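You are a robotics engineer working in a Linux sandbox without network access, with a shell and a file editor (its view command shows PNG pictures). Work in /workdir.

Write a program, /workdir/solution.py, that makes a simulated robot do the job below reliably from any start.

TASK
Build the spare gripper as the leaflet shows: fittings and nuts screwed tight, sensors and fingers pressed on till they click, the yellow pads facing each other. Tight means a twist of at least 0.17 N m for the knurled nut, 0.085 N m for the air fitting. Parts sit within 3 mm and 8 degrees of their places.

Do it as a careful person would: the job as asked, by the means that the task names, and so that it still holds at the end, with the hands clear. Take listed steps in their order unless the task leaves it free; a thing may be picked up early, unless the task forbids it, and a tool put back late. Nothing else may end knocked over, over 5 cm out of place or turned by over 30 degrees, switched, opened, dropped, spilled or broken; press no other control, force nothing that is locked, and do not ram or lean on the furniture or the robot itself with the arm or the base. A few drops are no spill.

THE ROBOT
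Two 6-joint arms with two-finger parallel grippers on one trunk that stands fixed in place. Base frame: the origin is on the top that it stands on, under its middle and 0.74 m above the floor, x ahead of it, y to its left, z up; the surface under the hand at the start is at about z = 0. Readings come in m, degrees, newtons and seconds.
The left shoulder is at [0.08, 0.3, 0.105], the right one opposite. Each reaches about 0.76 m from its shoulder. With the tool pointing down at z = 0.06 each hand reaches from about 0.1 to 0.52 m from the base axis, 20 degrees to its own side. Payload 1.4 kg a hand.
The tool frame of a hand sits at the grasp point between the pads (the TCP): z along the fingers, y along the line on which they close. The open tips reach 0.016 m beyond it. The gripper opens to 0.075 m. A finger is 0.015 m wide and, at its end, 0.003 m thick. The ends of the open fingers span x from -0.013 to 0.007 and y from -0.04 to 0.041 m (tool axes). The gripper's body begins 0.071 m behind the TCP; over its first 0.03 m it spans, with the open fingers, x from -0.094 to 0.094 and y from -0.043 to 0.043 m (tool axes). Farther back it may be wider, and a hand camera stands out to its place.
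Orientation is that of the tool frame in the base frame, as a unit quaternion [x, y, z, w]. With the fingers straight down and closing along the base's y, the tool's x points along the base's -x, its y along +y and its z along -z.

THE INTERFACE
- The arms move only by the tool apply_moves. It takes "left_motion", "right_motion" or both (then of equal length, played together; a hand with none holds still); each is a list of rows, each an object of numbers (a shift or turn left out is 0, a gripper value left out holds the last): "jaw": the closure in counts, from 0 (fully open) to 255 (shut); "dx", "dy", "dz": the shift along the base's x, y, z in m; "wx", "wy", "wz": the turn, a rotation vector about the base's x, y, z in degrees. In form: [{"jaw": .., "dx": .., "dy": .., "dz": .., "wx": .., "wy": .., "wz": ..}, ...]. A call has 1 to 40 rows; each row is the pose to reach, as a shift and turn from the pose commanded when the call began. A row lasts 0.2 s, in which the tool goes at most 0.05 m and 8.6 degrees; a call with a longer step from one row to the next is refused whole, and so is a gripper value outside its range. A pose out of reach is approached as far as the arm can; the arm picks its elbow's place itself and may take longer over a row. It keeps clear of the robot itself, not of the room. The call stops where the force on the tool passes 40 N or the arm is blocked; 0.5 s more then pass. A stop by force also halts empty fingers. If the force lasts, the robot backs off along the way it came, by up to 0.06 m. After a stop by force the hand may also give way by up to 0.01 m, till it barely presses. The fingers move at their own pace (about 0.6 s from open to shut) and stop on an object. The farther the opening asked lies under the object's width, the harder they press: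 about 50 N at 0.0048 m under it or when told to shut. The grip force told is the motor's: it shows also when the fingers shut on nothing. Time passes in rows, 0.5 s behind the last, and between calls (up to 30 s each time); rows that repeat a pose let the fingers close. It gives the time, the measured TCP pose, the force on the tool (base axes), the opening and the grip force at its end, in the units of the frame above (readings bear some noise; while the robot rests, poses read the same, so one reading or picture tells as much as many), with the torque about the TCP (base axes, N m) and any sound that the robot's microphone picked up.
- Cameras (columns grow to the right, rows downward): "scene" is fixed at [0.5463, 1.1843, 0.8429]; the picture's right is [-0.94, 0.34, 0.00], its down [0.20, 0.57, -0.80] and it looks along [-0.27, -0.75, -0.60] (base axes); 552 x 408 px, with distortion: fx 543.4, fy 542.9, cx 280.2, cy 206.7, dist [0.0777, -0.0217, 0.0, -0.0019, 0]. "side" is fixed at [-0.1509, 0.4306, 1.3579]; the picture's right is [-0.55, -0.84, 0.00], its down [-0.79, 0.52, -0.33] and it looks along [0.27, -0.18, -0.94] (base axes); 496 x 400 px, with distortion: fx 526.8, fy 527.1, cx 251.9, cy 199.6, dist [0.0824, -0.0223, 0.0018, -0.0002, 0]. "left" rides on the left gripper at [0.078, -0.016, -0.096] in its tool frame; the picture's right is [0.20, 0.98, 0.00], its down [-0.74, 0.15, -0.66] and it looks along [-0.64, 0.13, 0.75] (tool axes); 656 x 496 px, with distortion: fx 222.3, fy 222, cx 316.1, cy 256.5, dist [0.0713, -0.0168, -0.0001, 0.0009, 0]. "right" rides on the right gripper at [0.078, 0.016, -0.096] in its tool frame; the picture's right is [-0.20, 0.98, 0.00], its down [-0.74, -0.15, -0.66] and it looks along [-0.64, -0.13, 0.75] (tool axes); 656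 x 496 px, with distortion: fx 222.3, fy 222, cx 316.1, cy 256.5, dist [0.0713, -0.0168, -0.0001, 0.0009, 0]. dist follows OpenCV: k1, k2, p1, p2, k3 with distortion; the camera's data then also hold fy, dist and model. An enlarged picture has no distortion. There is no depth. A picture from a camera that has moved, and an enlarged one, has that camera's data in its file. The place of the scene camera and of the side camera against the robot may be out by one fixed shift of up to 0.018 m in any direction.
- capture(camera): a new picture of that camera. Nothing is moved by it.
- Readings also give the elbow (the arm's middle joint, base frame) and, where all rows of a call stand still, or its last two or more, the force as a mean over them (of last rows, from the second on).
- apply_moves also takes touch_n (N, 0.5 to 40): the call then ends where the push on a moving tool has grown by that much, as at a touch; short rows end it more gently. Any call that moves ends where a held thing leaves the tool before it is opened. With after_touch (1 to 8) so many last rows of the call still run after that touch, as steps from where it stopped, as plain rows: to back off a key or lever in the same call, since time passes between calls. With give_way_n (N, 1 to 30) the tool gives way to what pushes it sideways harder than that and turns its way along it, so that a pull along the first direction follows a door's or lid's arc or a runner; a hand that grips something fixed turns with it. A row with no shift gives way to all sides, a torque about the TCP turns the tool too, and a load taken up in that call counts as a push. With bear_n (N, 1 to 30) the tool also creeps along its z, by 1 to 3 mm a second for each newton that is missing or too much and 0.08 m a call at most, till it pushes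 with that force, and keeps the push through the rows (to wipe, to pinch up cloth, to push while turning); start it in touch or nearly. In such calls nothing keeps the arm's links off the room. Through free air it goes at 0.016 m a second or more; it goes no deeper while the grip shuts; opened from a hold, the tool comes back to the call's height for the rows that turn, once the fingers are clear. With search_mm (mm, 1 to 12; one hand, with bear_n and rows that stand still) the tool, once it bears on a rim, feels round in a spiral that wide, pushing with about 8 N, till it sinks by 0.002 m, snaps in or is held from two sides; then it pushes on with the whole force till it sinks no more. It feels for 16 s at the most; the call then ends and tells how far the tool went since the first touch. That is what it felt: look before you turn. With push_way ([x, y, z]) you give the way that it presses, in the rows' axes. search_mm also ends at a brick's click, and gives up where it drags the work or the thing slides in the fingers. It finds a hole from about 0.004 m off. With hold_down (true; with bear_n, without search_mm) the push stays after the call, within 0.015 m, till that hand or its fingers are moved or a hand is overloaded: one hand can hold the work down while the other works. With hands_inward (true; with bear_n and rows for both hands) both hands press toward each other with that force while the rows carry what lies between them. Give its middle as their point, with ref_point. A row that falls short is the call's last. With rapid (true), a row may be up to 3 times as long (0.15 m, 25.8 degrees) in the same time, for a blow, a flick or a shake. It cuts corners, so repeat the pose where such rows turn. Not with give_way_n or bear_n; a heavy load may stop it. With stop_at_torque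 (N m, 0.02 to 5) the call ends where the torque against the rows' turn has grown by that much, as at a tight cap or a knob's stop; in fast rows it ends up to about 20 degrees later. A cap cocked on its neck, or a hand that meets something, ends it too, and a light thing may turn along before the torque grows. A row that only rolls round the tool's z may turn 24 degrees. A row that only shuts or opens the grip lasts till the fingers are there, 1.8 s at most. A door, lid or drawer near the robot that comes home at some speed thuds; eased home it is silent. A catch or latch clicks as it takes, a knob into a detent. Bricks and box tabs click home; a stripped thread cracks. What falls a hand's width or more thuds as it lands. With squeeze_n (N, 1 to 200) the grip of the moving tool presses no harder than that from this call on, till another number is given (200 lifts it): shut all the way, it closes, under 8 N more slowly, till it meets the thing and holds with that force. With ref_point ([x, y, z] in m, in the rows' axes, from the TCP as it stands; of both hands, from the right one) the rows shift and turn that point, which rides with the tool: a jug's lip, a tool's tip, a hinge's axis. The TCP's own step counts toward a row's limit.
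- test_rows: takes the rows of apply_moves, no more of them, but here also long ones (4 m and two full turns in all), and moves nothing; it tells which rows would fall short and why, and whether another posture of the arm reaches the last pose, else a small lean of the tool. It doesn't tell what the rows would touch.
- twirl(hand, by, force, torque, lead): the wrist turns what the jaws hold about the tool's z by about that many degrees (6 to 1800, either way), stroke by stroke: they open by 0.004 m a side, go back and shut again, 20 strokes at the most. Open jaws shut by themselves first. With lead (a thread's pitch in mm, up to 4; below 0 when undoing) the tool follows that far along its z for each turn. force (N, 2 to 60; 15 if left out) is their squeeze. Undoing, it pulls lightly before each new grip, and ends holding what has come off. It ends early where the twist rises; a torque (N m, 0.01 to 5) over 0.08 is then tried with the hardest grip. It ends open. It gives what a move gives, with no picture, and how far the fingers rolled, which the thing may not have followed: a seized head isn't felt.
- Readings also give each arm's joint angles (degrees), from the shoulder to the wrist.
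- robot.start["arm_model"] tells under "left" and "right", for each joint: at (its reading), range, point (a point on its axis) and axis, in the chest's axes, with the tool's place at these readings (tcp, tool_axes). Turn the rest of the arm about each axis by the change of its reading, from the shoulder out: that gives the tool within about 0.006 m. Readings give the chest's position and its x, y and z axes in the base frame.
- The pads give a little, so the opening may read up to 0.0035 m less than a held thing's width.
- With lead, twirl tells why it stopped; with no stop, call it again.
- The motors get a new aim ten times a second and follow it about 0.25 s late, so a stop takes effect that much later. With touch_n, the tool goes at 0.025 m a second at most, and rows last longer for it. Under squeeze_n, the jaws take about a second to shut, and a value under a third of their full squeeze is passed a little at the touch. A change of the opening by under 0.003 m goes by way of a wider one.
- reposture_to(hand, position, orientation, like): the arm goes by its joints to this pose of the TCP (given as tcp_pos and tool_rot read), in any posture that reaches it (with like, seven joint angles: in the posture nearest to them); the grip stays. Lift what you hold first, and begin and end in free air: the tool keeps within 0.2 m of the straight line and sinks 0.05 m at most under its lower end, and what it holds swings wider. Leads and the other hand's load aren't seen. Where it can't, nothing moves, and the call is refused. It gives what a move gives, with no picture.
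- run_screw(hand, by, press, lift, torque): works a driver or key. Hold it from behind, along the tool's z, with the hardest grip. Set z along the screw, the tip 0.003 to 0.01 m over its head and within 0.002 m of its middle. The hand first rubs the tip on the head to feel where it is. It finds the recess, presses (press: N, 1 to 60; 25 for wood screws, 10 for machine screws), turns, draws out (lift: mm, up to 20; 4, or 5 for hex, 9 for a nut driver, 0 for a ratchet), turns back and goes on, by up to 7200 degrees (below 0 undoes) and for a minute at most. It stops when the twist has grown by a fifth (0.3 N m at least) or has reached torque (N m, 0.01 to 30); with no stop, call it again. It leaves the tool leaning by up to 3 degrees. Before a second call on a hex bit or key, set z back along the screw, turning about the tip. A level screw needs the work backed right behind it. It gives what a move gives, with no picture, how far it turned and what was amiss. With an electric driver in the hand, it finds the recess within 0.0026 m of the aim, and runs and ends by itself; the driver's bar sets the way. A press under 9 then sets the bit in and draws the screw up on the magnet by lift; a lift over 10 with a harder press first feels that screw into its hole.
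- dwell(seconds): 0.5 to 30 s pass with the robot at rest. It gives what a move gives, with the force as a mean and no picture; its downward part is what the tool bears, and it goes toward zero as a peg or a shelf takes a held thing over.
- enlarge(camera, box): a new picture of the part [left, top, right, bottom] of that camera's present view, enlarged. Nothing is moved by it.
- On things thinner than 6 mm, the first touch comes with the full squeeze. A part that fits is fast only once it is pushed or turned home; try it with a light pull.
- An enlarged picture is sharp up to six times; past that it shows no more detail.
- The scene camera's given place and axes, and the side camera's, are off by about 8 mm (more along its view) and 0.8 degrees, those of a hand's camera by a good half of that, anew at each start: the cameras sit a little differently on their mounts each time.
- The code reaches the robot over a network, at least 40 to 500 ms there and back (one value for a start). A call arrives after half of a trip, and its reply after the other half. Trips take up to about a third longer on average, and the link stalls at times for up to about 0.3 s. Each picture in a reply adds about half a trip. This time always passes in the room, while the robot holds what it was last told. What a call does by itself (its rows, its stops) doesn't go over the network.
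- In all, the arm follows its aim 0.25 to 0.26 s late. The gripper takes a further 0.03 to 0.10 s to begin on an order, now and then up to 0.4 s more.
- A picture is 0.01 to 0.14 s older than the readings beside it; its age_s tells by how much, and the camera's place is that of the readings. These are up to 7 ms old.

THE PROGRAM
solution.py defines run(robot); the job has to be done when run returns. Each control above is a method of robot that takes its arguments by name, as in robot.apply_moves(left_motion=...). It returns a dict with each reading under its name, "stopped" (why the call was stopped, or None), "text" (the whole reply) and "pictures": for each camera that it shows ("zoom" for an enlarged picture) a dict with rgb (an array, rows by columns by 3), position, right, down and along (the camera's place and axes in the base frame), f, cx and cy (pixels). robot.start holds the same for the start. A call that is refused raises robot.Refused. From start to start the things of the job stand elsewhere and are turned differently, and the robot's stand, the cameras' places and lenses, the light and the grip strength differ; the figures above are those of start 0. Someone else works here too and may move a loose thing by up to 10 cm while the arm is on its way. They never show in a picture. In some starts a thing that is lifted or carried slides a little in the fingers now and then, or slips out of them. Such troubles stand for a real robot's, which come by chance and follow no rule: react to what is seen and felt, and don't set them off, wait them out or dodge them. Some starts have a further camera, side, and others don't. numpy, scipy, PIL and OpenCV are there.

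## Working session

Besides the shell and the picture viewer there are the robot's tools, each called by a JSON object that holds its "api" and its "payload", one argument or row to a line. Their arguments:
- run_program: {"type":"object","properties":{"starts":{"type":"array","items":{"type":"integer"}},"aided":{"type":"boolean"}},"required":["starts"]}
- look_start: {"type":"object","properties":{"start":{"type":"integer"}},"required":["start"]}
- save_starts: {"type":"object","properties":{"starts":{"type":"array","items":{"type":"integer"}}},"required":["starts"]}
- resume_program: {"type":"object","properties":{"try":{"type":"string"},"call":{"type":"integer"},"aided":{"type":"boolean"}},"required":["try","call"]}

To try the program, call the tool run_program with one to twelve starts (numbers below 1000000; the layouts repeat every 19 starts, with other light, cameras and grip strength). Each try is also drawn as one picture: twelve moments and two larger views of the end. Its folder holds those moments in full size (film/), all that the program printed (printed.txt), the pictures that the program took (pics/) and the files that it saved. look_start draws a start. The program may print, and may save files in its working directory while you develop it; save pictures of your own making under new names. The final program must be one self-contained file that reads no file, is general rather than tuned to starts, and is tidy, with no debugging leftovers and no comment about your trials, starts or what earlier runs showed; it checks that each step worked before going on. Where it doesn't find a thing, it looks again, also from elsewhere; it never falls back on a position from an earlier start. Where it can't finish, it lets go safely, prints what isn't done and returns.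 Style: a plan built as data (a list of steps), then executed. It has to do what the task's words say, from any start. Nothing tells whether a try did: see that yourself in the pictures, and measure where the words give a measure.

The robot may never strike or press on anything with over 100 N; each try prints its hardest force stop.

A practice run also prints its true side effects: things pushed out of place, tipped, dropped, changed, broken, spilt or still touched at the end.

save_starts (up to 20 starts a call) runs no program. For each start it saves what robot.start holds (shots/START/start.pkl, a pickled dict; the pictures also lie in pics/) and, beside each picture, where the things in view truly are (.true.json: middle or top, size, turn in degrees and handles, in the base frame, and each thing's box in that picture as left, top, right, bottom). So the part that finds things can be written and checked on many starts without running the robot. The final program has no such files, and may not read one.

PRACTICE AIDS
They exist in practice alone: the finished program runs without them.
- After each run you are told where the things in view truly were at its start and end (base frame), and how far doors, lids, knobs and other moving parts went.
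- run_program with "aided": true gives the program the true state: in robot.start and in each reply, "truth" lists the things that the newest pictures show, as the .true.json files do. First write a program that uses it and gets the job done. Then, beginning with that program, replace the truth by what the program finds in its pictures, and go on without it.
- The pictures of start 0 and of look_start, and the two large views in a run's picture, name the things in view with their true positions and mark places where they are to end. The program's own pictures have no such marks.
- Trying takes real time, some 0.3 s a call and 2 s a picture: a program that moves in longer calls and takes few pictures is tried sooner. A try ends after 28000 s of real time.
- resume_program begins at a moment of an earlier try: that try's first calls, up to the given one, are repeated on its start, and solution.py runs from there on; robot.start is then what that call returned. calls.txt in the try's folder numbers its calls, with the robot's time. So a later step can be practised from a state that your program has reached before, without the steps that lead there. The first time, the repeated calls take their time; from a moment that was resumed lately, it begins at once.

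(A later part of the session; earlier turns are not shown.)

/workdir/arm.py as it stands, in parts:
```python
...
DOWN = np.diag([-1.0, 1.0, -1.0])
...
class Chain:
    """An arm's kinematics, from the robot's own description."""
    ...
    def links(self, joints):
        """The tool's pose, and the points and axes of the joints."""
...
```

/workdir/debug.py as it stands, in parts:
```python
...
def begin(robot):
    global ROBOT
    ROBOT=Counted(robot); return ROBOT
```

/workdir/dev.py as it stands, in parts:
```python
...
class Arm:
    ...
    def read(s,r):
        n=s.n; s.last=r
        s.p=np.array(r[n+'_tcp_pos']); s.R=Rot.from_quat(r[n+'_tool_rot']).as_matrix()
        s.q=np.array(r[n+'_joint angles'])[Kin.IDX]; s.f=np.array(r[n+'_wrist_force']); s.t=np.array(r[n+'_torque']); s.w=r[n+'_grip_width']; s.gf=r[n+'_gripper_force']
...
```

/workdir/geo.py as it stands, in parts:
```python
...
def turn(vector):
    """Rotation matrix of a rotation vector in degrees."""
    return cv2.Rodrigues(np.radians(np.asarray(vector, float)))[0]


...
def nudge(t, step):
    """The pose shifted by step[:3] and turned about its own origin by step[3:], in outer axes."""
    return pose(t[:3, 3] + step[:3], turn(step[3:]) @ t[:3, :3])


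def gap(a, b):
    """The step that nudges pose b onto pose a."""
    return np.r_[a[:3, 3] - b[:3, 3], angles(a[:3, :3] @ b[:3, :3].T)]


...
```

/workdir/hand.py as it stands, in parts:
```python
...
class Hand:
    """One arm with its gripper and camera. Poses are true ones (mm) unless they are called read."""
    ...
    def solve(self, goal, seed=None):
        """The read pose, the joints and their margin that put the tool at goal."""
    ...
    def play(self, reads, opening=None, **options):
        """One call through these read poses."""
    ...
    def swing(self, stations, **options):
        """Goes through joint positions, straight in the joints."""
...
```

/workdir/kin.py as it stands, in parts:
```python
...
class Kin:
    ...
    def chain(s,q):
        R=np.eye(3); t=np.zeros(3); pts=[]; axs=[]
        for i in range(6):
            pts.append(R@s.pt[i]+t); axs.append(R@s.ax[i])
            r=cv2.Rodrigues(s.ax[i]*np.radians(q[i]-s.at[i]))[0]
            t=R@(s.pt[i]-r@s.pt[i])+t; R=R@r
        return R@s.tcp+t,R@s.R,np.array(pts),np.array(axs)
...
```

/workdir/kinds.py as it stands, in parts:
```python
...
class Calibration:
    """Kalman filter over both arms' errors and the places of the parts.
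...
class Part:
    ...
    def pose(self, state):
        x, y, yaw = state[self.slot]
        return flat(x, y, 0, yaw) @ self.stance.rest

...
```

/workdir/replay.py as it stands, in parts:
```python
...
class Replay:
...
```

```bash
cd /workdir; cat arm.py hand.py
```

```text
from geo import *
DOWN = np.diag([-1.0, 1.0, -1.0])
JOINTS = [0, 1, 3, 4, 5, 6]


class Chain:
    """An arm's kinematics, from the robot's own description."""

    def __init__(self, model, chest):
        self.rest = np.array(model["at"])[JOINTS]
        self.limits = np.array(model["range"])[JOINTS]
        self.points = (np.array(model["point"])[JOINTS] + chest) * 1000
        self.axes = np.array([unit(model["axis"][i]) for i in JOINTS])
        self.tool = pose((np.array(model["tcp"]) + chest) * 1000, squared(np.array(model["tool_axes"]).T))

    def links(self, joints):
        """The tool's pose, and the points and axes of the joints."""
        frame, points, axes = np.eye(4), np.zeros((6, 3)), np.zeros((6, 3))
        for i in range(6):
            points[i], axes[i] = carry(frame, self.points[i]), frame[:3, :3] @ self.axes[i]
            rot = turn(self.axes[i] * (joints[i] - self.rest[i]))
            frame = frame @ pose(self.points[i] - rot @ self.points[i], rot)
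        return frame @ self.tool, points, axes

    def slopes(self, joints):
        """The tool's pose, and its step (mm, degrees) for one degree of each joint."""
        tool, points, axes = self.links(joints)
        return tool, np.r_[np.radians(np.cross(axes, tool[:3, 3] - points)).T, axes.T]

    def solve(self, goal, seed=None):
        """Joints for a tool pose and their least margin to the limits in degrees (negative: out of reach)."""
        joints = self.guess(goal) if seed is None else np.array(seed, float)
        weight = np.array([1, 1, 1, 5, 5, 5.0])
        for _ in range(25):
            tool, slopes = self.slopes(joints)
            error, slopes = gap(goal, tool) * weight, slopes * weight[:, None]
            if np.abs(error).max() < 0.02:
                return joints, min((joints - self.limits[:, 0]).min(), (self.limits[:, 1] - joints).min())
            step = slopes.T @ np.linalg.solve(slopes @ slopes.T + 0.01 * np.eye(6), error)
            joints += step * min(1, 25 / np.abs(step).max())
        return joints, -99.0

    def guess(self, goal):
        wrist = carry(goal, (-44, 0, -166)) - self.points[0]
        bearing = np.degrees(np.arctan2(wrist[1], wrist[0]))
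        roll = wrap(np.degrees(np.arctan2(-goal[0, 1], goal[1, 1])) - bearing)
        return np.array([bearing * np.sign(self.axes[0, 2]), 15, 100, 60, 90, roll * np.sign(self.axes[5, 2])])
from kinds import *
from arm import *

OPEN = 75.0
CAMERA = {side: pose((78, -16 * k, -96.2), squared(np.array(
    [[0.203 * k, -0.7386, -0.6428], [0.9792, 0.1536 * k, 0.1324 * k], [0.001 * k, -0.6563, 0.7545]])))
    for side, k in (("left", 1), ("right", -1))}


class Trouble(Exception):
    """A step that didn't work."""


class Hand:
    """One arm with its gripper and camera. Poses are true ones (mm) unless they are called read."""

    def __init__(self, robot, side, calibration):
        self.robot, self.side, self.calibration = robot, side, calibration
        self.chain = Chain(robot.start["arm_model"][side], np.array(robot.start["chest position"]))
        self.share = np.arange(Calibration.ARM) + (0 if side == "left" else Calibration.ARM)
        self.home = self.chain.slopes(np.array([0, 26, 75, 80, 90, 0]))[1][:3, 3:]
        self.table = None
        self.lens = View(robot.start["pictures"][side])
        self.seat = CAMERA[side]
        self.take(robot.start)
        self.aim = self.read

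    def take(self, reply):
        value = lambda name: np.array(reply[f"{self.side}_{name}"], float)
        self.read = pose(value("tcp_pos") * 1000, Rotation.from_quat(value("tool_rot")).as_matrix())
        self.joints, self.force, self.torque = value("joint angles")[JOINTS], value("wrist_force"), value("torque")
        self.width, self.squeeze = float(value("grip_width")) * 1000, float(value("gripper_force"))
        self.reply = reply
        return reply

    def corrector(self, read, joints):
        """A function that gives the true tool pose for a state of the calibration."""
        slopes, stand = self.chain.slopes(joints)[1], pose(self.chain.points[0] * (1, 1, 0))

        def true_tool(state):
            errors = state[self.share]
            base = nudge(stand, errors[6:12] - np.r_[self.home @ errors[3:6], 0, 0, 0]) @ inv(stand)
            return base @ nudge(read, slopes @ errors[:6]) @ pose(Z * errors[18])
        return true_tool

    def true(self, read, joints):
        return self.corrector(read, joints)(self.calibration.state)

    @property
    def tool(self):
        return self.true(self.read, self.joints)

    def mount(self, state=None):
        return nudge(self.seat, (self.calibration.state if state is None else state)[self.share][12:18])

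    def solve(self, goal, seed=None):
        """The read pose, the joints and their margin that put the tool at goal."""
        joints, margin = self.chain.solve(goal, seed)
        if margin < -20:
            return goal, joints, margin
        read = nudge(goal, gap(goal, self.true(goal, joints)))
        read = nudge(read, gap(goal, self.true(read, joints)))
        return (read,) + self.chain.solve(read, joints)

    def play(self, reads, opening=None, **options):
        """One call through these read poses."""
        rows = []
        for read in reads:
            step = gap(read, self.aim)
            rows.append(dict(zip(("dx", "dy", "dz", "wx", "wy", "wz"), map(float, np.r_[step[:3] / 1000, step[3:]]))))
            if opening is not None:
                rows[-1]["jaw"] = int(round(255 * (1 - np.clip(opening / OPEN, 0, 1))))
        self.take(self.robot.apply_moves(**{f"{self.side}_motion": rows}, **options))
        self.aim = self.read if self.reply["stopped"] or "bear_n" in options else reads[-1]
        return self.reply

    def shift(self, step, pace=30.0, rest=0, **options):
        """Moves the commanded pose by a step (mm, degrees) along a straight line."""
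        step = np.r_[step, np.zeros(6 - len(step))]
        count = int(max(np.linalg.norm(step[:3]) / pace, np.linalg.norm(step[3:]) / 8) + 0.999) or 1
        return self.play([nudge(self.aim, step * min(i + 1, count) / count) for i in range(count + rest)], **options)

    def line(self, goal, **options):
        return self.shift(gap(goal, self.tool), **options)

    def settle(self, goal, within=0.6, tries=6):
        """Corrects the command till the tool has got to goal in spite of the joints' friction."""
        for _ in range(tries):
            error = gap(goal, self.tool)
            if np.linalg.norm(error * (1, 1, 0.5, 0.6, 0.6, 0.3)) < within:
                break
            self.shift(error * 0.8)
        return gap(goal, self.tool)

    def swing(self, stations, **options):
        """Goes through joint positions, straight in the joints."""
        self.aim = nudge(self.aim, 0.5 * gap(self.read, self.aim))
        offset = inv(self.chain.links(self.joints)[0]) @ self.read
        reads, last = [], self.chain.solve(self.aim @ inv(offset), self.joints)[0]
        for station in stations:
            fine = [self.chain.links(last + (station - last) * i / 12)[0] for i in range(13)]
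            steps = np.array([gap(b, a) for a, b in zip(fine, fine[1:])])
            count = int(12 * max(np.linalg.norm(steps[:, :3], axis=1).max() / 42,
                                 np.linalg.norm(steps[:, 3:], axis=1).max() / 8) + 1)
            reads += [self.chain.links(last + (station - last) * (i + 1) / count)[0] @ offset for i in range(count)]
            last = station
        for first in range(0, len(reads), 20):
            if self.play(reads[first:first + 20], **options)["stopped"]:
                raise Trouble(f"the {self.side} arm was stopped on its way: {self.reply['stopped']}")

    def grip(self, opening, **options):
        return self.play([self.aim], opening=opening, **options)

    def look(self, point=None, size=None):
        """A picture, enlarged to size mm around a point if one is given, with the camera's true pose."""
        if point is None:
            picture = self.robot.capture(camera=self.side)["pictures"][self.side]
        else:
            self.lens.pose = self.tool @ self.mount()
            half = np.clip(size / 2 * self.lens.scale(np.asarray(point)), 41.5, 247) * np.array([1.31, 1])
            middle = np.clip(self.lens.project(point), half, self.lens.rgb.shape[1::-1] - half)
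            box = [int(v) for v in np.r_[middle - half, middle + half]]
            picture = self.robot.enlarge(camera=self.side, box=box)["pictures"]["zoom"]
        view = View(picture)
        view.corrector = self.corrector(view.pose @ inv(self.seat), self.joints)
        view.hand, view.width = self, self.width
        return self.place(view)

    def place(self, view):
        view.tool = view.corrector(self.calibration.state)
        view.pose = view.tool @ self.mount()
        view.screens = [(claw_shape(view.width), view.tool, 0.6)]
        return view

    def find_camera(self):
        """Learns where the camera sits from the fingers that it sees."""
        for opening in (OPEN, 20.0):
            self.grip(opening)
            view = self.look(carry(self.tool, (0, 0, -8)), 45 + opening * 0.55)
            view.pose, claws = self.mount(), claw_shape(opening)
            starts = [pose(view.pose[:3, :3] @ (a, b, 0)) for a in range(-12, 13, 3) for b in range(-12, 13, 3)]
            blur = view.scale(np.zeros(3)) * 1.5
            starts.sort(key=lambda at: -Edges(view, claws, at, 2 * blur, blur=2.0).support(at, blur).mean())
            at, match, certainty = max((fit(view, claws, at, (8, 8, 8, 0.3, 0.3, 0.3), 3) for at in starts[:5]),
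                                       key=lambda result: result[1])
            note("claws", view, claws, at, match)
            if match > 0.5:
                noise = np.linalg.inv(certainty) * 4 + np.diag([0.25, 0.25, 0.25, 0.3, 0.3, 0.3]) ** 2
                self.calibration.update(lambda state: gap(view.pose @ inv(self.mount(state)), at), noise, self.share)
```

```bash
cd /workdir; cat debug.py x0.py x1.py replay.py t10.py mk.py show.py tools.py truth.py mont.py; ls runs v | head -120
```

```text
import pickle, sys, time, copy, os
np.set_printoptions(precision=2,suppress=True,linewidth=200)
class Counted:
    def __init__(s,robot): s.__dict__.update(robot=robot,n=0,start=robot.start,Refused=robot.Refused,t=0,truth=robot.start.get('truth'))
    def __getattr__(s,name):
        f=getattr(s.robot,name)
        def call(**kw):
            try: r=f(**kw)
            finally: s.n+=1
            s.t=r.get('time_s',s.t)
            if r.get('truth'): s.truth=r['truth']
            return r
        return call
ROBOT=None; NOTE=[0]
def say(*a): print(f'[{ROBOT.n} {ROBOT.t:.0f}s]',*a,flush=True)
def note(tag,view,shape=None,at=None,match=None,**kw):
    if ROBOT is None: return
    NOTE[0]+=1; name=f'n{ROBOT.n:04d}_{tag}'
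    kind=[k for k,v in SHAPES.items() if v is shape]
    d=dict(pose=view.pose,focal=view.focal,centre=view.centre,dist=view.dist,png=cv2.imencode('.png',view.rgb)[1],kind=kind[0] if kind else None,at=at,match=match,tool=getattr(view,'tool',None),width=getattr(view,'width',None),side=getattr(getattr(view,'hand',None),'side',None),**kw)
    pickle.dump(d,open(name+'.pkl','wb'))
def extra(reply):
    keys=('time_s','left_','right_','chest'); return ' | '.join(l for l in reply['text'].split('\n') if not l.startswith(keys) and 'joints allow' not in l)
def state(h,tag=''):
    say(tag,'p',h.tool[:3,3],'lag',gap(h.read,h.aim)[:3].round(1),'f',h.force,'tq',h.torque,f'w {h.width:.1f} g {h.squeeze:.0f}',extra(h.reply))
NAMES={'gripper housing':'housing','pinion':'pinion','gripper cover':'cover','toothed jaw':'rack','dowel pin':'dowel','gripper finger':'finger','knurled nut':'nut','air fitting':'fitting','jaw sensor':'sensor'}
def true_things(truth=None):
    out={}
    for t in truth or ROBOT.truth:
        if t['name'] in NAMES:
            k=NAMES[t['name']]; at=flat(t['centre'][0]*1000,t['centre'][1]*1000,t['foot_top_z'][0]*1000,t['yaw'])
            out.setdefault(k,[]).append(at@flat(0,2.5,TOP) if k=='housing' else at)
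    return out
class Pk(pickle.Pickler):
    def persistent_id(s,o):
        if isinstance(o,Counted): return ('robot',)
        if isinstance(o,type) and globals().get(o.__name__) is o and o.__module__ in ('<run_path>','__main__'): return ('cls',o.__name__)
        if isinstance(o,Shape):
            for k,v in SHAPES.items():
                if v is o: return ('shape',k)
        if type(o).__name__=='function' and '<locals>' in o.__qualname__: return ('none',)
class Up(pickle.Unpickler):
    def persistent_load(s,p): return ROBOT if p[0]=='robot' else globals()[p[1]] if p[0]=='cls' else SHAPES[p[1]] if p[0]=='shape' else None
def checkpoint(obj,tag):
    Pk(open(f'ck_{tag}.pk','wb')).dump((ROBOT.n,obj)); say('CHECKPOINT',tag)
def restore(path):
    ROBOT.n,obj=Up(open('/workdir/runs/'+path,'rb')).load(); return obj
def begin(robot):
    global ROBOT
    ROBOT=Counted(robot); return ROBOT
def level(tool_yaw,lean=0): return pose((0,0,0),turn(Z*tool_yaw)@turn(-Y*lean)@DOWN)
def at_tool(p,yaw,lean=0): return pose(p)@level(yaw,lean)
def bearing(h,p): d=p[:2]-h.chain.points[0][:2]; return np.degrees(np.arctan2(d[1],d[0]))
def goto(h,goal,**kw):
    r,q,m=h.solve(goal); assert m>0,(goal,q,m); h.swing([q],**kw)
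def search(view,shape,start,spread,reach,screens,span=9,step=3,yaws=(0,)):
    blur=view.scale(start[:3,3])*step/2
    starts=[nudge(start,np.r_[view.pose[:3,:3]@(a,b,0),0,0,y]) for a in np.arange(-span,span+.1,step) for b in np.arange(-span,span+.1,step) for y in yaws]
    starts.sort(key=lambda at:-Edges(view,shape,at,2*blur,screens,blur=2.0).support(at,blur).mean())
    return max((fit(view,shape,at,spread,reach,screens,prior=nudge(start,gap(at,start)*(0,0,0,0,0,1))) for at in starts[:4]),key=lambda r:r[1])
def see_housing(h,screens=(),wide=False,point=None,size=150):
    H=h.calibration.housing(); v=h.look(H[:3,3] if point is None else point,size); sc=v.screens+list(screens)
    at,m,c=search(v,SHAPES['housing'],H,(10,10,10,2,2,3),6,sc,12,6) if wide else fit(v,SHAPES['housing'],H,(3,3,2,.5,.5,2),3,sc)
    note('housing',v,SHAPES['housing'],at,m); g=gap(at,H); rel=inv(v.pose)@at
    s=h.learn(v,at,c) if m>0.45 else None
    say('housing',g,round(m,2),s and round(s,1)); return v.pose@rel,v
def setup(robot):
    cal=Calibration(); hands={s:Hand(robot,s,cal) for s in('left','right')}
    T=true_things(); H=T['housing'][0]; cal.state[-3:]=H[0,3],H[1,3],yaw_of(H); cal.spread[-3:,-3:]=np.eye(3)*0.3
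    for s,h in hands.items():
        h.shift([0,0,25]); h.find_camera(); say(s,cal.state[h.share][12:18]); h.grip(OPEN)
        b=bearing(h,H[:3,3]); home=h.joints
        for y,l in [(-70,5),(0,20),(70,5)]:
            goto(h,at_tool(H[:3,3]+(0,0,100)+turn(Z*(b+y))@X*20,b+y,l)); h.shift([0,0,0]); see_housing(h,wide=True)
        say(cal.state[h.share]); h.swing([home])
    return dict(cal=cal,hands=hands,T=T)
def see_held(h,kind,grasp,size=45):
    v=h.look(carry(h.tool@grasp,(0,0,{'finger':25,'cover':0}.get(kind,14))),size); start=v.tool@grasp
    at,m,c=search(v,SHAPES[kind],start,(2,2,2,2,2,8),2,v.screens,2,2,(0,) if kind!='fitting' else (-20,0,20)); note('held_'+kind,v,SHAPES[kind],at,m)
    g=inv(v.tool)@at; say('held',gap(g,grasp),round(m,2),'sd',np.sqrt(np.diag(np.linalg.inv(c)))); return g
def pick(h,kind,at,yaw,offset,opening,lean=0,size=60,squeeze=None):
    if yaw is None: yaw=bearing(h,at[:3,3])
    rel=inv(at)@at_tool(carry(at,offset),yaw,lean); hover=50 if kind!='finger' else 45
    goto(h,pose((0,0,hover))@at@rel,opening=opening); h.shift([0,0,0])
    v=h.look(carry(at,(0,0,15)),size); a2,m,c=search(v,SHAPES[kind],at,(6,6,2,.4,.4,5),3,v.screens,6); note('part_'+kind,v,SHAPES[kind],a2,m); say(kind,gap(a2,at),round(m,2))
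    at=flat(*a2[:3,3],yaw_of(a2)); goal=at@rel
    h.line(pose((0,0,8))@goal); h.line(goal); e=h.settle(goal); say('settled',e)
    grasp=inv(h.tool)@at; h.grip(0,**({'squeeze_n':squeeze} if squeeze else {})); state(h,'gripped'); h.shift([0,0,50]); state(h,'lifted')
    return see_held(h,kind,grasp,45 if kind not in('rack','finger','cover') else {'cover':120}.get(kind,70))
def over(h,kind,grasp,site,yaw,screens=(),clear=4):
    """brings the part's bottom over the site (housing frame pose); yaw None: round"""
    def goal(H,up):
        t=H@site@pose((0,0,up))
        if yaw is not None:
            g=t@inv(grasp); t=t@flat(0,0,0,yaw-np.degrees(np.arctan2(-g[0,1],g[1,1])))
        return t@inv(grasp)
    H=h.calibration.housing(); h.calibration.loosen_housing(2,1)
    goto(h,goal(H,32)); h.shift([0,0,0]); H,v=see_housing(h,list(screens)+[(SHAPES[kind],h.tool@grasp,1.0)])
    h.line(goal(H,clear+6)); h.line(goal(H,clear)); say('settled',h.settle(goal(H,clear)))
    H,v=see_housing(h,list(screens)+[(SHAPES[kind],h.tool@grasp,1.0)],point=carry(H@site,(0,0,5)),size=80)
    say('settled',h.settle(goal(H,clear),0.5)); return H
def depth(h,grasp,H,site): return gap(inv(H)@h.tool@grasp,site)
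def spin(h,axis,by,step=20,rest=0,**kw):
    n=int(abs(by)/step+0.999); c=pose(axis)
    return h.play([c@flat(0,0,0,by*min(i+1,n)/n)@inv(c)@h.aim for i in range(n+rest)],**kw)
def roll(h,by,step=20,rest=0,**kw):
    n=int(abs(by)/step+0.999)
    return h.play([h.aim@flat(0,0,0,by*min(i+1,n)/n) for i in range(n+rest)],**kw)
def report(h,g,H,site,tag):
    d=depth(h,g,H,site); say(tag,'d',d[:3],'tilt',(inv(H)@h.tool@g)[:2,2]*57.3,f'yaw {yaw_of(inv(H)@h.tool@g):.1f}','q',h.joints,'f',h.force,'tq',h.torque,f'w {h.width:.1f} g {h.squeeze:.0f}',extra(h.reply))
def tru(*names): say([(t['centre'],t['yaw'],t['tilt']) for t in ROBOT.truth if NAMES.get(t['name']) in names])
def both(h,kind,g,H,site,size=80):
    """held part against the housing, in one picture"""
    v=h.look(carry(H@site,(0,0,5)),size); at,m,c=fit(v,SHAPES[kind],v.tool@g,(2,2,2,2,2,8),2,v.screens)
    H2,m2,c2=fit(v,SHAPES['housing'],H,(3,3,3,1,1,2),4,v.screens+[(SHAPES[kind],at,1.0)]); note('both',v,SHAPES['housing'],H2,m2,more=[(kind,at)])
    r=inv(H2)@at; say('SEEN',gap(r,site)[:3],'tilt',r[:2,2]*57.3,round(m,2),round(m2,2),'sd',np.sqrt(np.diag(np.linalg.inv(c2))))
SURVEY=[(360,290,235,0,20),(340,130,235,-25,20),(180,130,185,-100,13),(215,170,175,-40,7),(350,300,190,65,22),(225,330,130,100,15),(235,300,165,0,5)]
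def pack(p): return {**{k:v for k,v in p.items() if k!='rgb'},'png':cv2.imencode('.png',p['rgb'])[1]}
class Rec:
    def __init__(s,robot): s.__dict__.update(robot=robot,start=robot.start,Refused=robot.Refused,log=[])
    def __getattr__(s,name):
        f=getattr(s.robot,name)
        def call(**kw):
            r=f(**kw); s.log.append((name,kw,{**r,'pictures':{k:pack(p) for k,p in r.get('pictures',{}).items()}})); return r
        return call
def run(robot):
    t0=time.time(); rec=Rec(robot); robot=begin(rec); cal=Calibration(); hands={s:Hand(robot,s,cal) for s in('left','right')}
    for s,h in hands.items():
        k=1 if s=='left' else -1
        for i,(x,y,z,b,l) in enumerate(SURVEY):
            q,m=h.chain.solve(at_tool((x,y*k,z),b*k,l)); h.swing([q,q],opening=OPEN)
            if i==0: h.find_camera(); h.grip(OPEN)
            robot.enlarge(camera=s,box=[108,0,548,333]); e=gap(h.read,h.aim); np.abs(e).max()>5 and say(s,i,e)
    r=robot.robot.robot
    for s,h in hands.items():
        for cam in ('scene','side'):
            if cam in robot.start['pictures']:
                v=View(robot.start['pictures'][cam]); c=v.project(carry(h.tool,(0,0,-90))); w=v.scale(h.tool[:3,3])*170
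                b=np.r_[c-(w*1.3,w),c+(w*1.3,w)]; b=np.clip(b,0,np.tile(v.rgb.shape[1::-1],2))
                try: p=r.enlarge(camera=cam,box=[int(a) for a in b])['pictures']['zoom']; note('geo_'+s+cam,View(p),hand=h.read,joints=h.joints)
                except Exception as e: print(e)
    pickle.dump(dict(start={**robot.start,'pictures':{k:pack(p) for k,p in robot.start['pictures'].items()}},log=rec.log),open('survey.pkl','wb'))
    print('wall',t0,time.time())
import pickle,glob,builtins
import numpy as np,cv2
np.set_printoptions(precision=2,suppress=True,linewidth=200)
builtins.note=lambda *a,**k:None
builtins.say=print
from hand import *
from truth import things
from mont import mont
from tools import draw,flip
NAMES={'gripper housing':'housing','pinion':'pinion','gripper cover':'cover','toothed jaw':'rack','dowel pin':'dowel','gripper finger':'finger','knurled nut':'nut','air fitting':'fitting','jaw sensor':'sensor'}
def true_things(i):
    out=[]
    for t in things(i%19):
        if t['name'] in NAMES:
            k=NAMES[t['name']]; at=flat(t['centre'][0]*1000,t['centre'][1]*1000,t['foot_top_z'][0]*1000,t['yaw'])
            out.append((k,at@flat(0,2.5,TOP) if k=='housing' else at,t['tilt']))
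    return out
def unpack(r): return {**r,'pictures':{k:{**p,'rgb':cv2.imdecode(p['png'],1)} for k,p in r['pictures'].items()}}
class Replay:
    def __init__(s,i):
        d=pickle.load(open(sorted(glob.glob(f'/workdir/runs/*_start{i}/survey.pkl'))[-1],'rb')); s.start=unpack(d['start']); s.log=d['log']; s.i=0
    def __getattr__(s,name):
        def call(**kw):
            n,k,r=s.log[s.i]; s.i+=1; assert n==name,(n,name); return unpack(r)
        return call
def survey(i):
    """hands, calibration and views as the program has them after the survey"""
    R=Replay(i); cal=Calibration(); hands={s:Hand(R,s,cal) for s in('left','right')}; views=[]
    for s,h in hands.items():
        for j in range(7):
            while R.log[R.i][0]=='apply_moves' and (j or R.log[R.i+1][0]=='apply_moves' and R.log[R.i+2][0]=='apply_moves'): h.take(R.apply_moves())
            if j==0:
                if R.log[R.i+1][0]=='apply_moves': h.take(R.apply_moves())
                h.aim=h.read; h.find_camera(); h.grip(OPEN)
            views.append(h.look(np.zeros(3),100))
    return hands,cal,views
from replay import *
import sys,time
AREA=(-40,640,-640,640)
for i in map(int,sys.argv[1:]):
    hands,cal,views=survey(i); T=true_things(i)
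    for h in hands.values():
        h.table=table_colour([v for v in views if v.hand is h])
    for v in views: v.hand.place(v); v.paints=Paints(v,v.hand.table)
    parts=[]; print('START',i)
    dist=lambda kind,m:min(np.linalg.norm(carry(a,kind.middle)[:2]-m[:2]) for k,a,_ in T if k==kind.name)
    for name in('cover','sensor','nut','fitting'):
        kind=KINDS[name]; t=time.time(); out=[]; n=0
        S=sorted((c for v in views for c in spot(kind,kind.stances[:1],[v.hand.place(v)],AREA,parts,3.0) if c.worth>.55),key=lambda c:-c.worth); mine=[]
        for c in S:
            s=c.sightings[0]; at=s.view.hand.place(s.view).pose@s.relative; d=dist(kind,at[:3,3])
            for p in sorted(mine,key=lambda p:np.linalg.norm(p.at[:2,3]-at[:2,3])):
                if s.view not in p.views and p.learn(s,20): p.views.append(s.view); out.append(f'{c.worth:.2f}+{mine.index(p)}'); break
            else:
                if len(mine)<kind.count and c.worth>.6: p=Part(kind,cal); p.put(at,c.stance); p.learn(s); p.views=[s.view]; mine.append(p); out.append(f'{c.worth:.2f}NEW(d{d:.0f})')
                else: out.append(f'{c.worth:.2f}x(d{d:.0f})')
        parts+=mine; print(f'{name:8s}{time.time()-t:4.1f}s',*out)
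    print('err',[int(dist(p.kind,p.at[:3,3])) for p in parts],flush=True)
    for v in views: v.hand.place(v)
    for kind in KINDS.values():
      for st in (kind.stances[:1],kind.stances[1:]):
        t=time.time(); C=spot(kind,st,views,AREA,[])
        print(f'{kind.name:8s}{time.time()-t:4.1f}s',*[f"[s{kind.stances.index(c.stance)} {c.worth:.2f} n{len(c.views)} d{dist(kind,c.middle):.0f}]" for c in C[:4]],end=' || ')
      print()
#!/usr/bin/env python3
import sys,re
mods=open('/workdir/modules.txt').read().split()
src=''
for f in mods+['debug.py']+sys.argv[1:]:
    t=open('/workdir/'+f).read(); t=re.sub(r'^from (%s) import \*\n'%'|'.join(m[:-3] for m in mods),'',t,flags=re.M); src+=t+'\n\n'
open('/workdir/solution.py','w').write(src); compile(src,'s','exec')
#!/usr/bin/env python3
import sys; sys.path.insert(0,'/workdir')
from tools import *; from kinds import *
def loadn(f):
    d=pickle.load(open(f,'rb')); v=View.__new__(View); v.rgb=cv2.imdecode(d['png'],1); v.pose=d['pose']; v.focal=d['focal']; v.centre=d['centre']; v.dist=d['dist']; v._tones={}; v.d=d
    v.tool=d['tool']; v.width=d['width']; v.screens=[(claw_shape(d['width']),d['tool'],0.6)] if d['tool'] is not None else []; return v
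if __name__=='__main__':
    cols=int(sys.argv[1]); sc=float(sys.argv[2]); ims=[]
    for f in sys.argv[3:]:
        v=loadn(f); d=v.d; more=[(SHAPES[k],a) for k,a in d.get('more',[])]; im=draw(v,[(SHAPES[d['kind']],d['at'])] if d['kind'] and d['at'] is not None else [],v.screens+[(s,a,1.0) for s,a in more],gamma=0.6); im=draw(v,more,v.screens,im=im)
        if d['side']: im=flip(im)
        cv2.putText(im,f.split('/')[-1][1:-4]+(f" {d['match']:.2f}" if d['match'] else ''),(5,int(14/sc)),0,0.45/sc,(0,255,255),max(1,int(1/sc+.5))); ims.append(im)
    mont(ims,cols,scale=sc)
import pickle,glob,time
from vis import *
from mont import mont
np.set_printoptions(precision=2,suppress=True,linewidth=200)
def load(f):
    p=pickle.load(open(f if f.endswith('.pkl') else f+'.pkl','rb')); v=View(p); v.meta=p; return v
def draw(view,items,screens=(),scale=1,gamma=0.7,im=None):
    if im is None:
        im=(255*(view.rgb[:,:,::-1]/255.)**gamma).astype(np.uint8); im=cv2.resize(im,None,fx=scale,fy=scale,interpolation=cv2.INTER_CUBIC)
    for sh,at in items:
        e=Edges(view,sh,at,4,screens)
        if len(e.points)==0: continue
        for p,s in zip(e.pixels,e.support(at)):
            u,v=((p+0.5)*scale-0.5).round().astype(int); im[max(v,0):v+2,max(u,0):u+2]=(0,255,0) if s>0.4 else (0,0,255)
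    return im
def flip(im): return np.ascontiguousarray(im[::-1,::-1])
def refine(make,P,free,views,poses,spread,screens=None,iters=(3,2,1.5,1,1),fixpose=False):
    """joint fit of dimensions P[free] and per-view poses"""
    P=dict(P); poses=list(poses); pri=list(poses); P0=dict(P)
    for w in iters:
        sh=make(P); alts=[make({**P,k:P[k]+1e-3}) for k in free]; n=len(free)
        H=np.zeros((n+6*len(views),)*2); g=np.zeros(len(H))
        for i,(v,at) in enumerate(zip(views,poses)):
            e=Edges(v,sh,at,3*w+2,screens[i] if screens else ()); eye=carry(inv(at),v.pose[:3,3]); base=e.offset(at)
            J=np.zeros((len(base),len(H)))
            for j,a in enumerate(alts):
                pts=a.outline(eye)[0]
                if len(pts)==len(e.keep): J[:,j]=((v.project(carry(at,pts[e.keep]))-e.pixels)*e.normals).sum(1)/1e-3
            J[:,n+6*i:n+6*i+6]=np.array([e.offset(nudge(at,0.01*d))-base for d in np.eye(6)]).T/0.01
            goal,wt=e.pull(base,w); wt=wt/(w*w+1); H+=J.T@(J*wt[:,None]); g+=J.T@(wt*goal)
            S=np.diag(1/np.array(spread,float)**2); H[n+6*i:n+6*i+6,n+6*i:n+6*i+6]+=S; g[n+6*i:n+6*i+6]-=S@gap(at,pri[i])
        H[:n,:n]+=np.eye(n)*0.5; g[:n]-=0.5*np.array([P[k]-P0[k] for k in free])
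        d=np.linalg.solve(H,g)
        for j,k in enumerate(free): P[k]+=d[j]
        poses=[nudge(at,d[n+6*i:n+6*i+6]) for i,at in enumerate(poses)]
    sd=np.sqrt(np.diag(np.linalg.inv(H)))
    print(' '.join(f'{k}={P[k]:.2f}±{sd[j]:.2f}' for j,k in enumerate(free)))
    return P,poses
import json,glob
def things(i):
    out=[]
    for f in sorted(glob.glob(f'/workdir/shots/{i}/pics/*.true.json')):
        for t in json.load(open(f))['things']:
            if not any(o['name']==t['name'] and o['centre']==t['centre'] for o in out): out.append(t)
    return out
#!/usr/bin/env python3
import sys,cv2,numpy as np
def mont(ims,cols,out='/workdir/v/a.png',scale=1):
    ims=[cv2.resize(i,None,fx=scale,fy=scale,interpolation=cv2.INTER_AREA if scale<1 else cv2.INTER_CUBIC) for i in ims]
    h=max(i.shape[0] for i in ims); w=max(i.shape[1] for i in ims)
    ims=[cv2.copyMakeBorder(i,0,h-i.shape[0],0,w-i.shape[1],0) for i in ims]
    while len(ims)%cols: ims.append(ims[0]*0)
    cv2.imwrite(out,np.vstack([np.hstack(ims[i:i+cols]) for i in range(0,len(ims),cols)]))
if __name__=='__main__':
    cols=int(sys.argv[1]); scale=float(sys.argv[2]); ims=[]
    for f in sys.argv[3:]:
        im=cv2.imread(f if f.endswith('.png') else f+'.png')
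        if im is None: continue
        im=np.ascontiguousarray(im[::-1,::-1]); cv2.putText(im,f.split('/')[-1].replace('.png',''),(5,int(16/scale)),0,0.5/scale,(0,0,255),max(1,int(1/scale+.5))); ims.append(im)
    mont(ims,cols,scale=scale)
runs:
002_start6
003_start2
004_start2
005_start2
006_start2
007_start2
008_start2
009_start2
010_start2
011_start2
012_start2
013_start2
014_start2
015_start2
016_start2
017_start2
018_start0
018_start1
018_start6
019_start0
019_start1
019_start2
019_start3
019_start4
019_start5
019_start6
019_start7
019_start8
019_start9
020_start10
020_start11
020_start12
020_start13
020_start14
020_start15
020_start16
020_start17
020_start18

v:
D.pk
a.png
a.txt
b.png
b.txt
c.png
poses0.pk
poses1.pk
poses10.pk
poses11.pk
poses12.pk
poses13.pk
poses14.pk
poses15.pk
poses16.pk
poses17.pk
poses18.pk
poses2.pk
poses3.pk
poses4.pk
poses5.pk
poses6.pk
poses7.pk
poses8.pk
poses9.pk
res0.pk
res1.pk
res10.pk
res11.pk
res12.pk
res13.pk
res14.pk
res15.pk
res16.pk
res17.pk
res18.pk
res2.pk
res3.pk
res4.pk
res5.pk
res6.pk
res7.pk
res8.pk
res9.pk
```

View /workdir/start0/pics/000_scene.png

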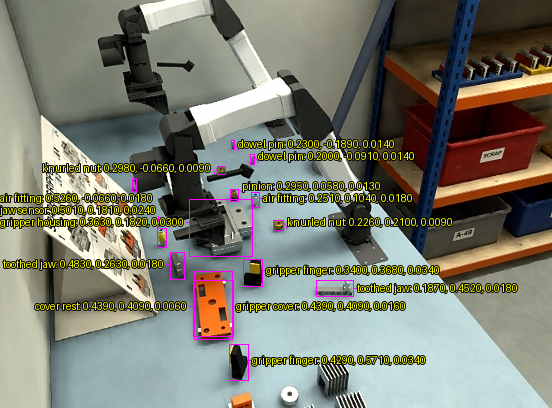

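```bash
cd /workdir
cat > x2.py <<'E'
def at_tool(p,yaw,lean=0): return pose(p,turn(Z*yaw)@turn(-Y*lean)@DOWN)
def run(robot):
    robot=begin(robot); cal=Calibration(); hands={s:Hand(robot,s,cal) for s in('left','right')}; rng=np.random.default_rng(int(robot.start['left_tcp_pos'][0]*1e4)); log=[]
    for s,h in hands.items():
        k=1 if s=='left' else -1
        for p,y in(((380,280,110),20),((250,200,110),-60)):
            q0,m=h.chain.solve(at_tool((p[0],p[1]*k,p[2]),y*k)); h.swing([q0,q0]); c=q0.copy()
            D=np.array([.22,.45,.9,.9,.25,.3])
            def go(cs,tag):
                h.play([h.chain.links(x)[0] for x in cs]); log.append(dict(side=s,p=p,tag=tag,cs=cs,q=h.chain.solve(h.read,h.joints)[0],joints=h.joints,f=h.force,tq=h.torque,t=robot.t))
            for i in range(22):
                c=c+(rng.uniform(-2.5,2.5,6)*D-0.3*(c-q0))*(rng.random(6)<.8); go([c]*(1+i%2*2),'step')
                if i%7==0: go([c,c],'rest')
            for i in range(8):
                go([q0+rng.choice([-3,3],6)*D],'away'); go([q0+D*a*(-1)**n for n,a in enumerate((2.4,2.1,1.8,1.6,1.4,1.2,1.0,.8)) for _ in range(1+i%2)]+[q0],'dither')
    pickle.dump(dict(log=log,chain={s:h.chain.__dict__ for s,h in hands.items()}),open('fr.pkl','wb'))
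E
./mk.py x2.py
```

```text
(no output)
```

{"api": "run_program", "payload": {
  "starts": [1,2,3],
  "aided": true
}}

```text
start 1: the program crashed; ended at 28 s after 29 calls; force stops 0; side effects: none; picture: runs/021_start1/film.png
truly, at the start (base frame, m): gripper housing middle [0.39, 0.03, 0.03], turned -179.0 degrees; pinion middle [0.513, -0.206, 0.013], turned 94.0 degrees; gripper cover middle [0.483, 0.229, 0.016], turned -82.0 degrees; toothed jaw middle [0.436, 0.379, 0.018], turned -129.0 degrees; dowel pin middle [0.478, -0.073, 0.014], turned -164.0 degrees; toothed jaw middle [0.3, 0.21, 0.018], turned -108.0 degrees; dowel pin middle [0.315, -0.268, 0.014], turned -79.0 degrees; gripper finger middle [0.203, 0.01, 0.034], turned 5.0 degrees; knurled nut middle [0.324, -0.379, 0.009], turned -79.0 degrees; air fitting middle [0.277, -0.325, 0.018], turned -46.0 degrees; jaw sensor middle [0.401, -0.073, 0.024], turned 116.0 degrees; gripper finger middle [0.231, 0.224, 0.034], turned -139.0 degrees; knurled nut middle [0.261, -0.086, 0.009], turned 161.0 degrees; air fitting middle [0.243, -0.238, 0.018], turned 84.0 degrees; jaw sensor middle [0.382, -0.156, 0.024], turned -24.0 degrees; pin holder middle [0.403, -0.27, 0.013], turned -90.0 degrees
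truly, at the end (base frame, m): gripper housing middle [0.39, 0.03, 0.03], turned -179.0 degrees; pinion middle [0.513, -0.206, 0.013], turned 94.0 degrees; gripper cover middle [0.483, 0.229, 0.016], turned -82.0 degrees; toothed jaw middle [0.436, 0.379, 0.018], turned -129.0 degrees; dowel pin middle [0.478, -0.073, 0.014], turned -164.0 degrees; toothed jaw middle [0.3, 0.21, 0.018], turned -108.0 degrees; dowel pin middle [0.315, -0.268, 0.014], turned -79.0 degrees; gripper finger middle [0.203, 0.01, 0.034], turned 5.0 degrees; knurled nut middle [0.324, -0.379, 0.009], turned -79.0 degrees; air fitting middle [0.277, -0.325, 0.018], turned -46.0 degrees; jaw sensor middle [0.401, -0.073, 0.024], turned 116.0 degrees; gripper finger middle [0.231, 0.224, 0.034], turned -139.0 degrees; knurled nut middle [0.261, -0.086, 0.009], turned 161.0 degrees; air fitting middle [0.243, -0.238, 0.018], turned 84.0 degrees; jaw sensor middle [0.382, -0.156, 0.024], turned -24.0 degrees; pin holder middle [0.403, -0.27, 0.013], turned -90.0 degrees
Traceback (most recent call last):
  File "solution.py", line 958, in run
    go([q0+rng.choice([-3,3],6)*D],'away'); go([q0+D*a*(-1)**n for n,a in enumerate((2.4,2.1,1.8,1.6,1.4,1.2,1.0,.8)) for _ in range(1+i%2)]+[q0],'dither')
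                                            ~~^^^^^^^^^^^^^^^^^^^^^^^^^^^^^^^^^^^^^^^^^^^^^^^^^^^^^^^^^^^^^^^^^^^^^^^^^^^^^^^^^^^^^^^^^^^^^^^^^^^^^^^^^^^^^
  File "solution.py", line 953, in go
    h.play([h.chain.links(x)[0] for x in cs]); log.append(dict(side=s,p=p,tag=tag,cs=cs,q=h.chain.solve(h.read,h.joints)[0],joints=h.joints,f=h.force,tq=h.torque,t=robot.t))
    ~~~~~~^^^^^^^^^^^^^^^^^^^^^^^^^^^^^^^^^^^
  File "solution.py", line 813, in play
    self.take(self.robot.apply_moves(**{f"{self.side}_motion": rows}, **options))
              ~~~~~~~~~~~~~~~~~~~~~~^^^^^^^^^^^^^^^^^^^^^^^^^^^^^^^^^^^^^^^^^^^^
  File "solution.py", line 899, in call
    try: r=f(**kw)
           ~^^^^^^
Refused: row 2 steps farther than a row can; nothing moved

start 2: the program crashed; ended at 28 s after 29 calls; force stops 0; side effects: none; picture: runs/021_start2/film.png
truly, at the start (base frame, m): gripper housing middle [0.276, 0.004, 0.03], turned 73.0 degrees; pinion middle [0.405, -0.069, 0.013], turned 113.0 degrees; gripper cover middle [0.405, 0.227, 0.016], turned -85.0 degrees; toothed jaw middle [0.197, 0.245, 0.018], turned 4.0 degrees; dowel pin middle [0.174, -0.221, 0.014], turned -32.0 degrees; toothed jaw middle [0.457, 0.39, 0.018], turned 141.0 degrees; dowel pin middle [0.363, -0.371, 0.014], turned 20.0 degrees; gripper finger middle [0.239, 0.156, 0.034], turned 162.0 degrees; knurled nut middle [0.307, -0.135, 0.009], turned 35.0 degrees; air fitting middle [0.304, -0.191, 0.018], turned 103.0 degrees; jaw sensor middle [0.263, -0.267, 0.024], turned -92.0 degrees; gripper finger middle [0.304, 0.294, 0.034], turned -160.0 degrees; knurled nut middle [0.587, -0.25, 0.009], turned -50.0 degrees; air fitting middle [0.195, -0.32, 0.018], turned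 110.0 degrees; jaw sensor middle [0.311, -0.308, 0.024], turned -47.0 degrees; pin holder middle [0.4, -0.304, 0.013], turned -110.0 degrees
truly, at the end (base frame, m): gripper housing middle [0.276, 0.004, 0.03], turned 73.0 degrees; pinion middle [0.405, -0.069, 0.013], turned 113.0 degrees; gripper cover middle [0.405, 0.227, 0.016], turned -85.0 degrees; toothed jaw middle [0.197, 0.245, 0.018], turned 4.0 degrees; dowel pin middle [0.174, -0.221, 0.014], turned -32.0 degrees; toothed jaw middle [0.457, 0.39, 0.018], turned 141.0 degrees; dowel pin middle [0.363, -0.371, 0.014], turned 20.0 degrees; gripper finger middle [0.239, 0.156, 0.034], turned 162.0 degrees; knurled nut middle [0.307, -0.135, 0.009], turned 35.0 degrees; air fitting middle [0.304, -0.191, 0.018], turned 103.0 degrees; jaw sensor middle [0.263, -0.267, 0.024], turned -92.0 degrees; gripper finger middle [0.304, 0.294, 0.034], turned -160.0 degrees; knurled nut middle [0.587, -0.25, 0.009], turned -50.0 degrees; air fitting middle [0.195, -0.32, 0.018], turned 110.0 degrees; jaw sensor middle [0.311, -0.308, 0.024], turned -47.0 degrees; pin holder middle [0.4, -0.304, 0.013], turned -110.0 degrees
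Traceback (most recent call last):
  File "solution.py", line 958, in run
    go([q0+rng.choice([-3,3],6)*D],'away'); go([q0+D*a*(-1)**n for n,a in enumerate((2.4,2.1,1.8,1.6,1.4,1.2,1.0,.8)) for _ in range(1+i%2)]+[q0],'dither')
                                            ~~^^^^^^^^^^^^^^^^^^^^^^^^^^^^^^^^^^^^^^^^^^^^^^^^^^^^^^^^^^^^^^^^^^^^^^^^^^^^^^^^^^^^^^^^^^^^^^^^^^^^^^^^^^^^^
  File "solution.py", line 953, in go
    h.play([h.chain.links(x)[0] for x in cs]); log.append(dict(side=s,p=p,tag=tag,cs=cs,q=h.chain.solve(h.read,h.joints)[0],joints=h.joints,f=h.force,tq=h.torque,t=robot.t))
    ~~~~~~^^^^^^^^^^^^^^^^^^^^^^^^^^^^^^^^^^^
  File "solution.py", line 813, in play
    self.take(self.robot.apply_moves(**{f"{self.side}_motion": rows}, **options))
              ~~~~~~~~~~~~~~~~~~~~~~^^^^^^^^^^^^^^^^^^^^^^^^^^^^^^^^^^^^^^^^^^^^
  File "solution.py", line 899, in call
    try: r=f(**kw)
           ~^^^^^^
Refused: row 2 steps farther than a row can; nothing moved

start 3: the program crashed; ended at 31 s after 29 calls; force stops 0; side effects: none; picture: runs/021_start3/film.png
truly, at the start (base frame, m): gripper housing middle [0.336, -0.096, 0.03], turned -95.0 degrees; pinion middle [0.397, 0.062, 0.013], turned 70.0 degrees; gripper cover middle [0.375, 0.179, 0.016], turned -109.0 degrees; toothed jaw middle [0.216, 0.017, 0.018], turned -67.0 degrees; dowel pin middle [0.475, -0.073, 0.014], turned -149.0 degrees; toothed jaw middle [0.462, 0.337, 0.018], turned 178.0 degrees; dowel pin middle [0.421, -0.395, 0.014], turned 22.0 degrees; gripper finger middle [0.091, 0.105, 0.034], turned -115.0 degrees; knurled nut middle [0.073, -0.125, 0.009], turned -49.0 degrees; air fitting middle [0.193, -0.081, 0.018], turned 42.0 degrees; jaw sensor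 middle [0.454, -0.157, 0.024], turned -93.0 degrees; gripper finger middle [0.211, 0.328, 0.034], turned 54.0 degrees; knurled nut middle [0.22, -0.181, 0.009], turned 113.0 degrees; air fitting middle [0.452, -0.198, 0.018], turned 162.0 degrees; jaw sensor middle [0.165, -0.158, 0.024], turned -130.0 degrees; pin holder middle [0.353, -0.27, 0.013], turned -90.0 degrees
truly, at the end (base frame, m): gripper housing middle [0.336, -0.096, 0.03], turned -95.0 degrees; pinion middle [0.397, 0.062, 0.013], turned 70.0 degrees; gripper cover middle [0.375, 0.179, 0.016], turned -109.0 degrees; toothed jaw middle [0.216, 0.017, 0.018], turned -67.0 degrees; dowel pin middle [0.475, -0.073, 0.014], turned -149.0 degrees; toothed jaw middle [0.462, 0.337, 0.018], turned 178.0 degrees; dowel pin middle [0.421, -0.395, 0.014], turned 22.0 degrees; gripper finger middle [0.091, 0.105, 0.034], turned -115.0 degrees; knurled nut middle [0.073, -0.125, 0.009], turned -49.0 degrees; air fitting middle [0.193, -0.081, 0.018], turned 42.0 degrees; jaw sensor middle [0.454, -0.157, 0.024], turned -93.0 degrees; gripper finger middle [0.211, 0.328, 0.034], turned 54.0 degrees; knurled nut middle [0.22, -0.181, 0.009], turned 113.0 degrees; air fitting middle [0.452, -0.198, 0.018], turned 162.0 degrees; jaw sensor middle [0.165, -0.158, 0.024], turned -130.0 degrees; pin holder middle [0.353, -0.27, 0.013], turned -90.0 degrees
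Traceback (most recent call last):
  File "solution.py", line 958, in run
    go([q0+rng.choice([-3,3],6)*D],'away'); go([q0+D*a*(-1)**n for n,a in enumerate((2.4,2.1,1.8,1.6,1.4,1.2,1.0,.8)) for _ in range(1+i%2)]+[q0],'dither')
                                            ~~^^^^^^^^^^^^^^^^^^^^^^^^^^^^^^^^^^^^^^^^^^^^^^^^^^^^^^^^^^^^^^^^^^^^^^^^^^^^^^^^^^^^^^^^^^^^^^^^^^^^^^^^^^^^^
  File "solution.py", line 953, in go
    h.play([h.chain.links(x)[0] for x in cs]); log.append(dict(side=s,p=p,tag=tag,cs=cs,q=h.chain.solve(h.read,h.joints)[0],joints=h.joints,f=h.force,tq=h.torque,t=robot.t))
    ~~~~~~^^^^^^^^^^^^^^^^^^^^^^^^^^^^^^^^^^^
  File "solution.py", line 813, in play
    self.take(self.robot.apply_moves(**{f"{self.side}_motion": rows}, **options))
              ~~~~~~~~~~~~~~~~~~~~~~^^^^^^^^^^^^^^^^^^^^^^^^^^^^^^^^^^^^^^^^^^^^
  File "solution.py", line 899, in call
    try: r=f(**kw)
           ~^^^^^^
Refused: row 2 steps farther than a row can; nothing moved
```

```bash
cd /workdir; python3 - <<'E'
import pickle,glob
from replay import *
R=Replay(1); c=Chain(R.start['arm_model']['left'],np.array(R.start['chest position'])); print(c.rest,c.limits.T); print(c.points); print(c.axes); print(c.tool)
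print(R.log[1][2]['text'])
E
sed -i 's/D\*a\*(-1)\*\*n/D*(1,1,-1,1,1,1)*a*(-1)**n/; s/go(\[q0+rng.choice(\[-3,3\],6)\*D\],.away.)/go([q0+rng.choice([-2,2],6)*D*(1,1,1,0,1,1)+rng.choice([-2,2])*D*(0,0,0,1,0,0)],"away"); go([q0],"back")/' x2.py
python3 - <<'E'
s=open('/workdir/x2.py').read()
s=s.replace("h.play([h.chain.links(x)[0] for x in cs]);","""R=[h.aim]
                for x in cs:
                    t=h.chain.links(x)[0]; g=gap(t,R[-1]); n=int(np.linalg.norm(g[3:])/8.3)+1; a=R[-1]; R+=[nudge(a,g*(i+1)/n) for i in range(n)]
                h.play(R[1:]);""")
open('/workdir/x2.py','w').write(s)
E
./mk.py x2.py
```

```text
[ 0.4  25.62 76.18 78.96 89.59  0.4 ] [[-148.  -88.    2.  -88.    2. -118.]
 [ 173.  118.  175.   88.  178.  118.]]
[[ 60.2 300.   63.9]
 [ 80.2 299.8 104.8]
 [194.3 299.  342.9]
 [446.4 297.3 351.5]
 [484.9 297.1 277. ]
 [445.  297.1 242.2]]
[[ 0.    0.   -1.  ]
 [ 0.01  1.    0.  ]
 [ 0.01  1.    0.  ]
 [ 0.01  1.    0.  ]
 [ 1.   -0.01 -0.01]
 [ 0.01  0.01  1.  ]]
[[ -1.    -0.    -0.01 399.2 ]
 [ -0.     1.    -0.01 296.1 ]
 [  0.01  -0.01  -1.   111.8 ]
 [  0.     0.     0.     1.  ]]
time_s: 2.5
left_tcp_pos: [0.3623, 0.2886, 0.237]
left_tool_rot: [-0.001, 0.985, -0.002, 0.175]
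left_wrist_force: [-0.6, 0.7, 0.9]
left_mean force: [0.12, 0.07, 0.52]
left_torque: [-0.01, -0.06, -0.04]
left_grip_width: 0.0748
left_gripper_force: 0.0
left_joint angles: [2.2, 3.0, 0.0, 75.2, 81.8, 90.6, 2.1]
left_elbow: [0.0936, 0.2989, 0.3683]
right_tcp_pos: [0.3993, -0.2962, 0.1191]
right_tool_rot: [-0.002, 1.0, 0.004, -0.013]
right_wrist_force: [0.2, 0.3, -1.4]
right_mean force: [0.24, 0.11, 0.04]
right_torque: [-0.01, -0.03, -0.02]
right_grip_width: 0.0749
right_gripper_force: 0.1
right_joint angles: [0.4, 26.5, 0.0, 73.4, 81.6, 89.6, 0.3]
right_elbow: [0.1988, -0.2985, 0.339]
left joints allow a turn about the tool's z of: [120.0, -120.0]
chest position: [0.0002, -0.0, 0.1048]
chest axes: [[1.0, 0.0, 0.0], [0.0, 1.0, 0.0], [0.0, 0.0, 1.0]]
```

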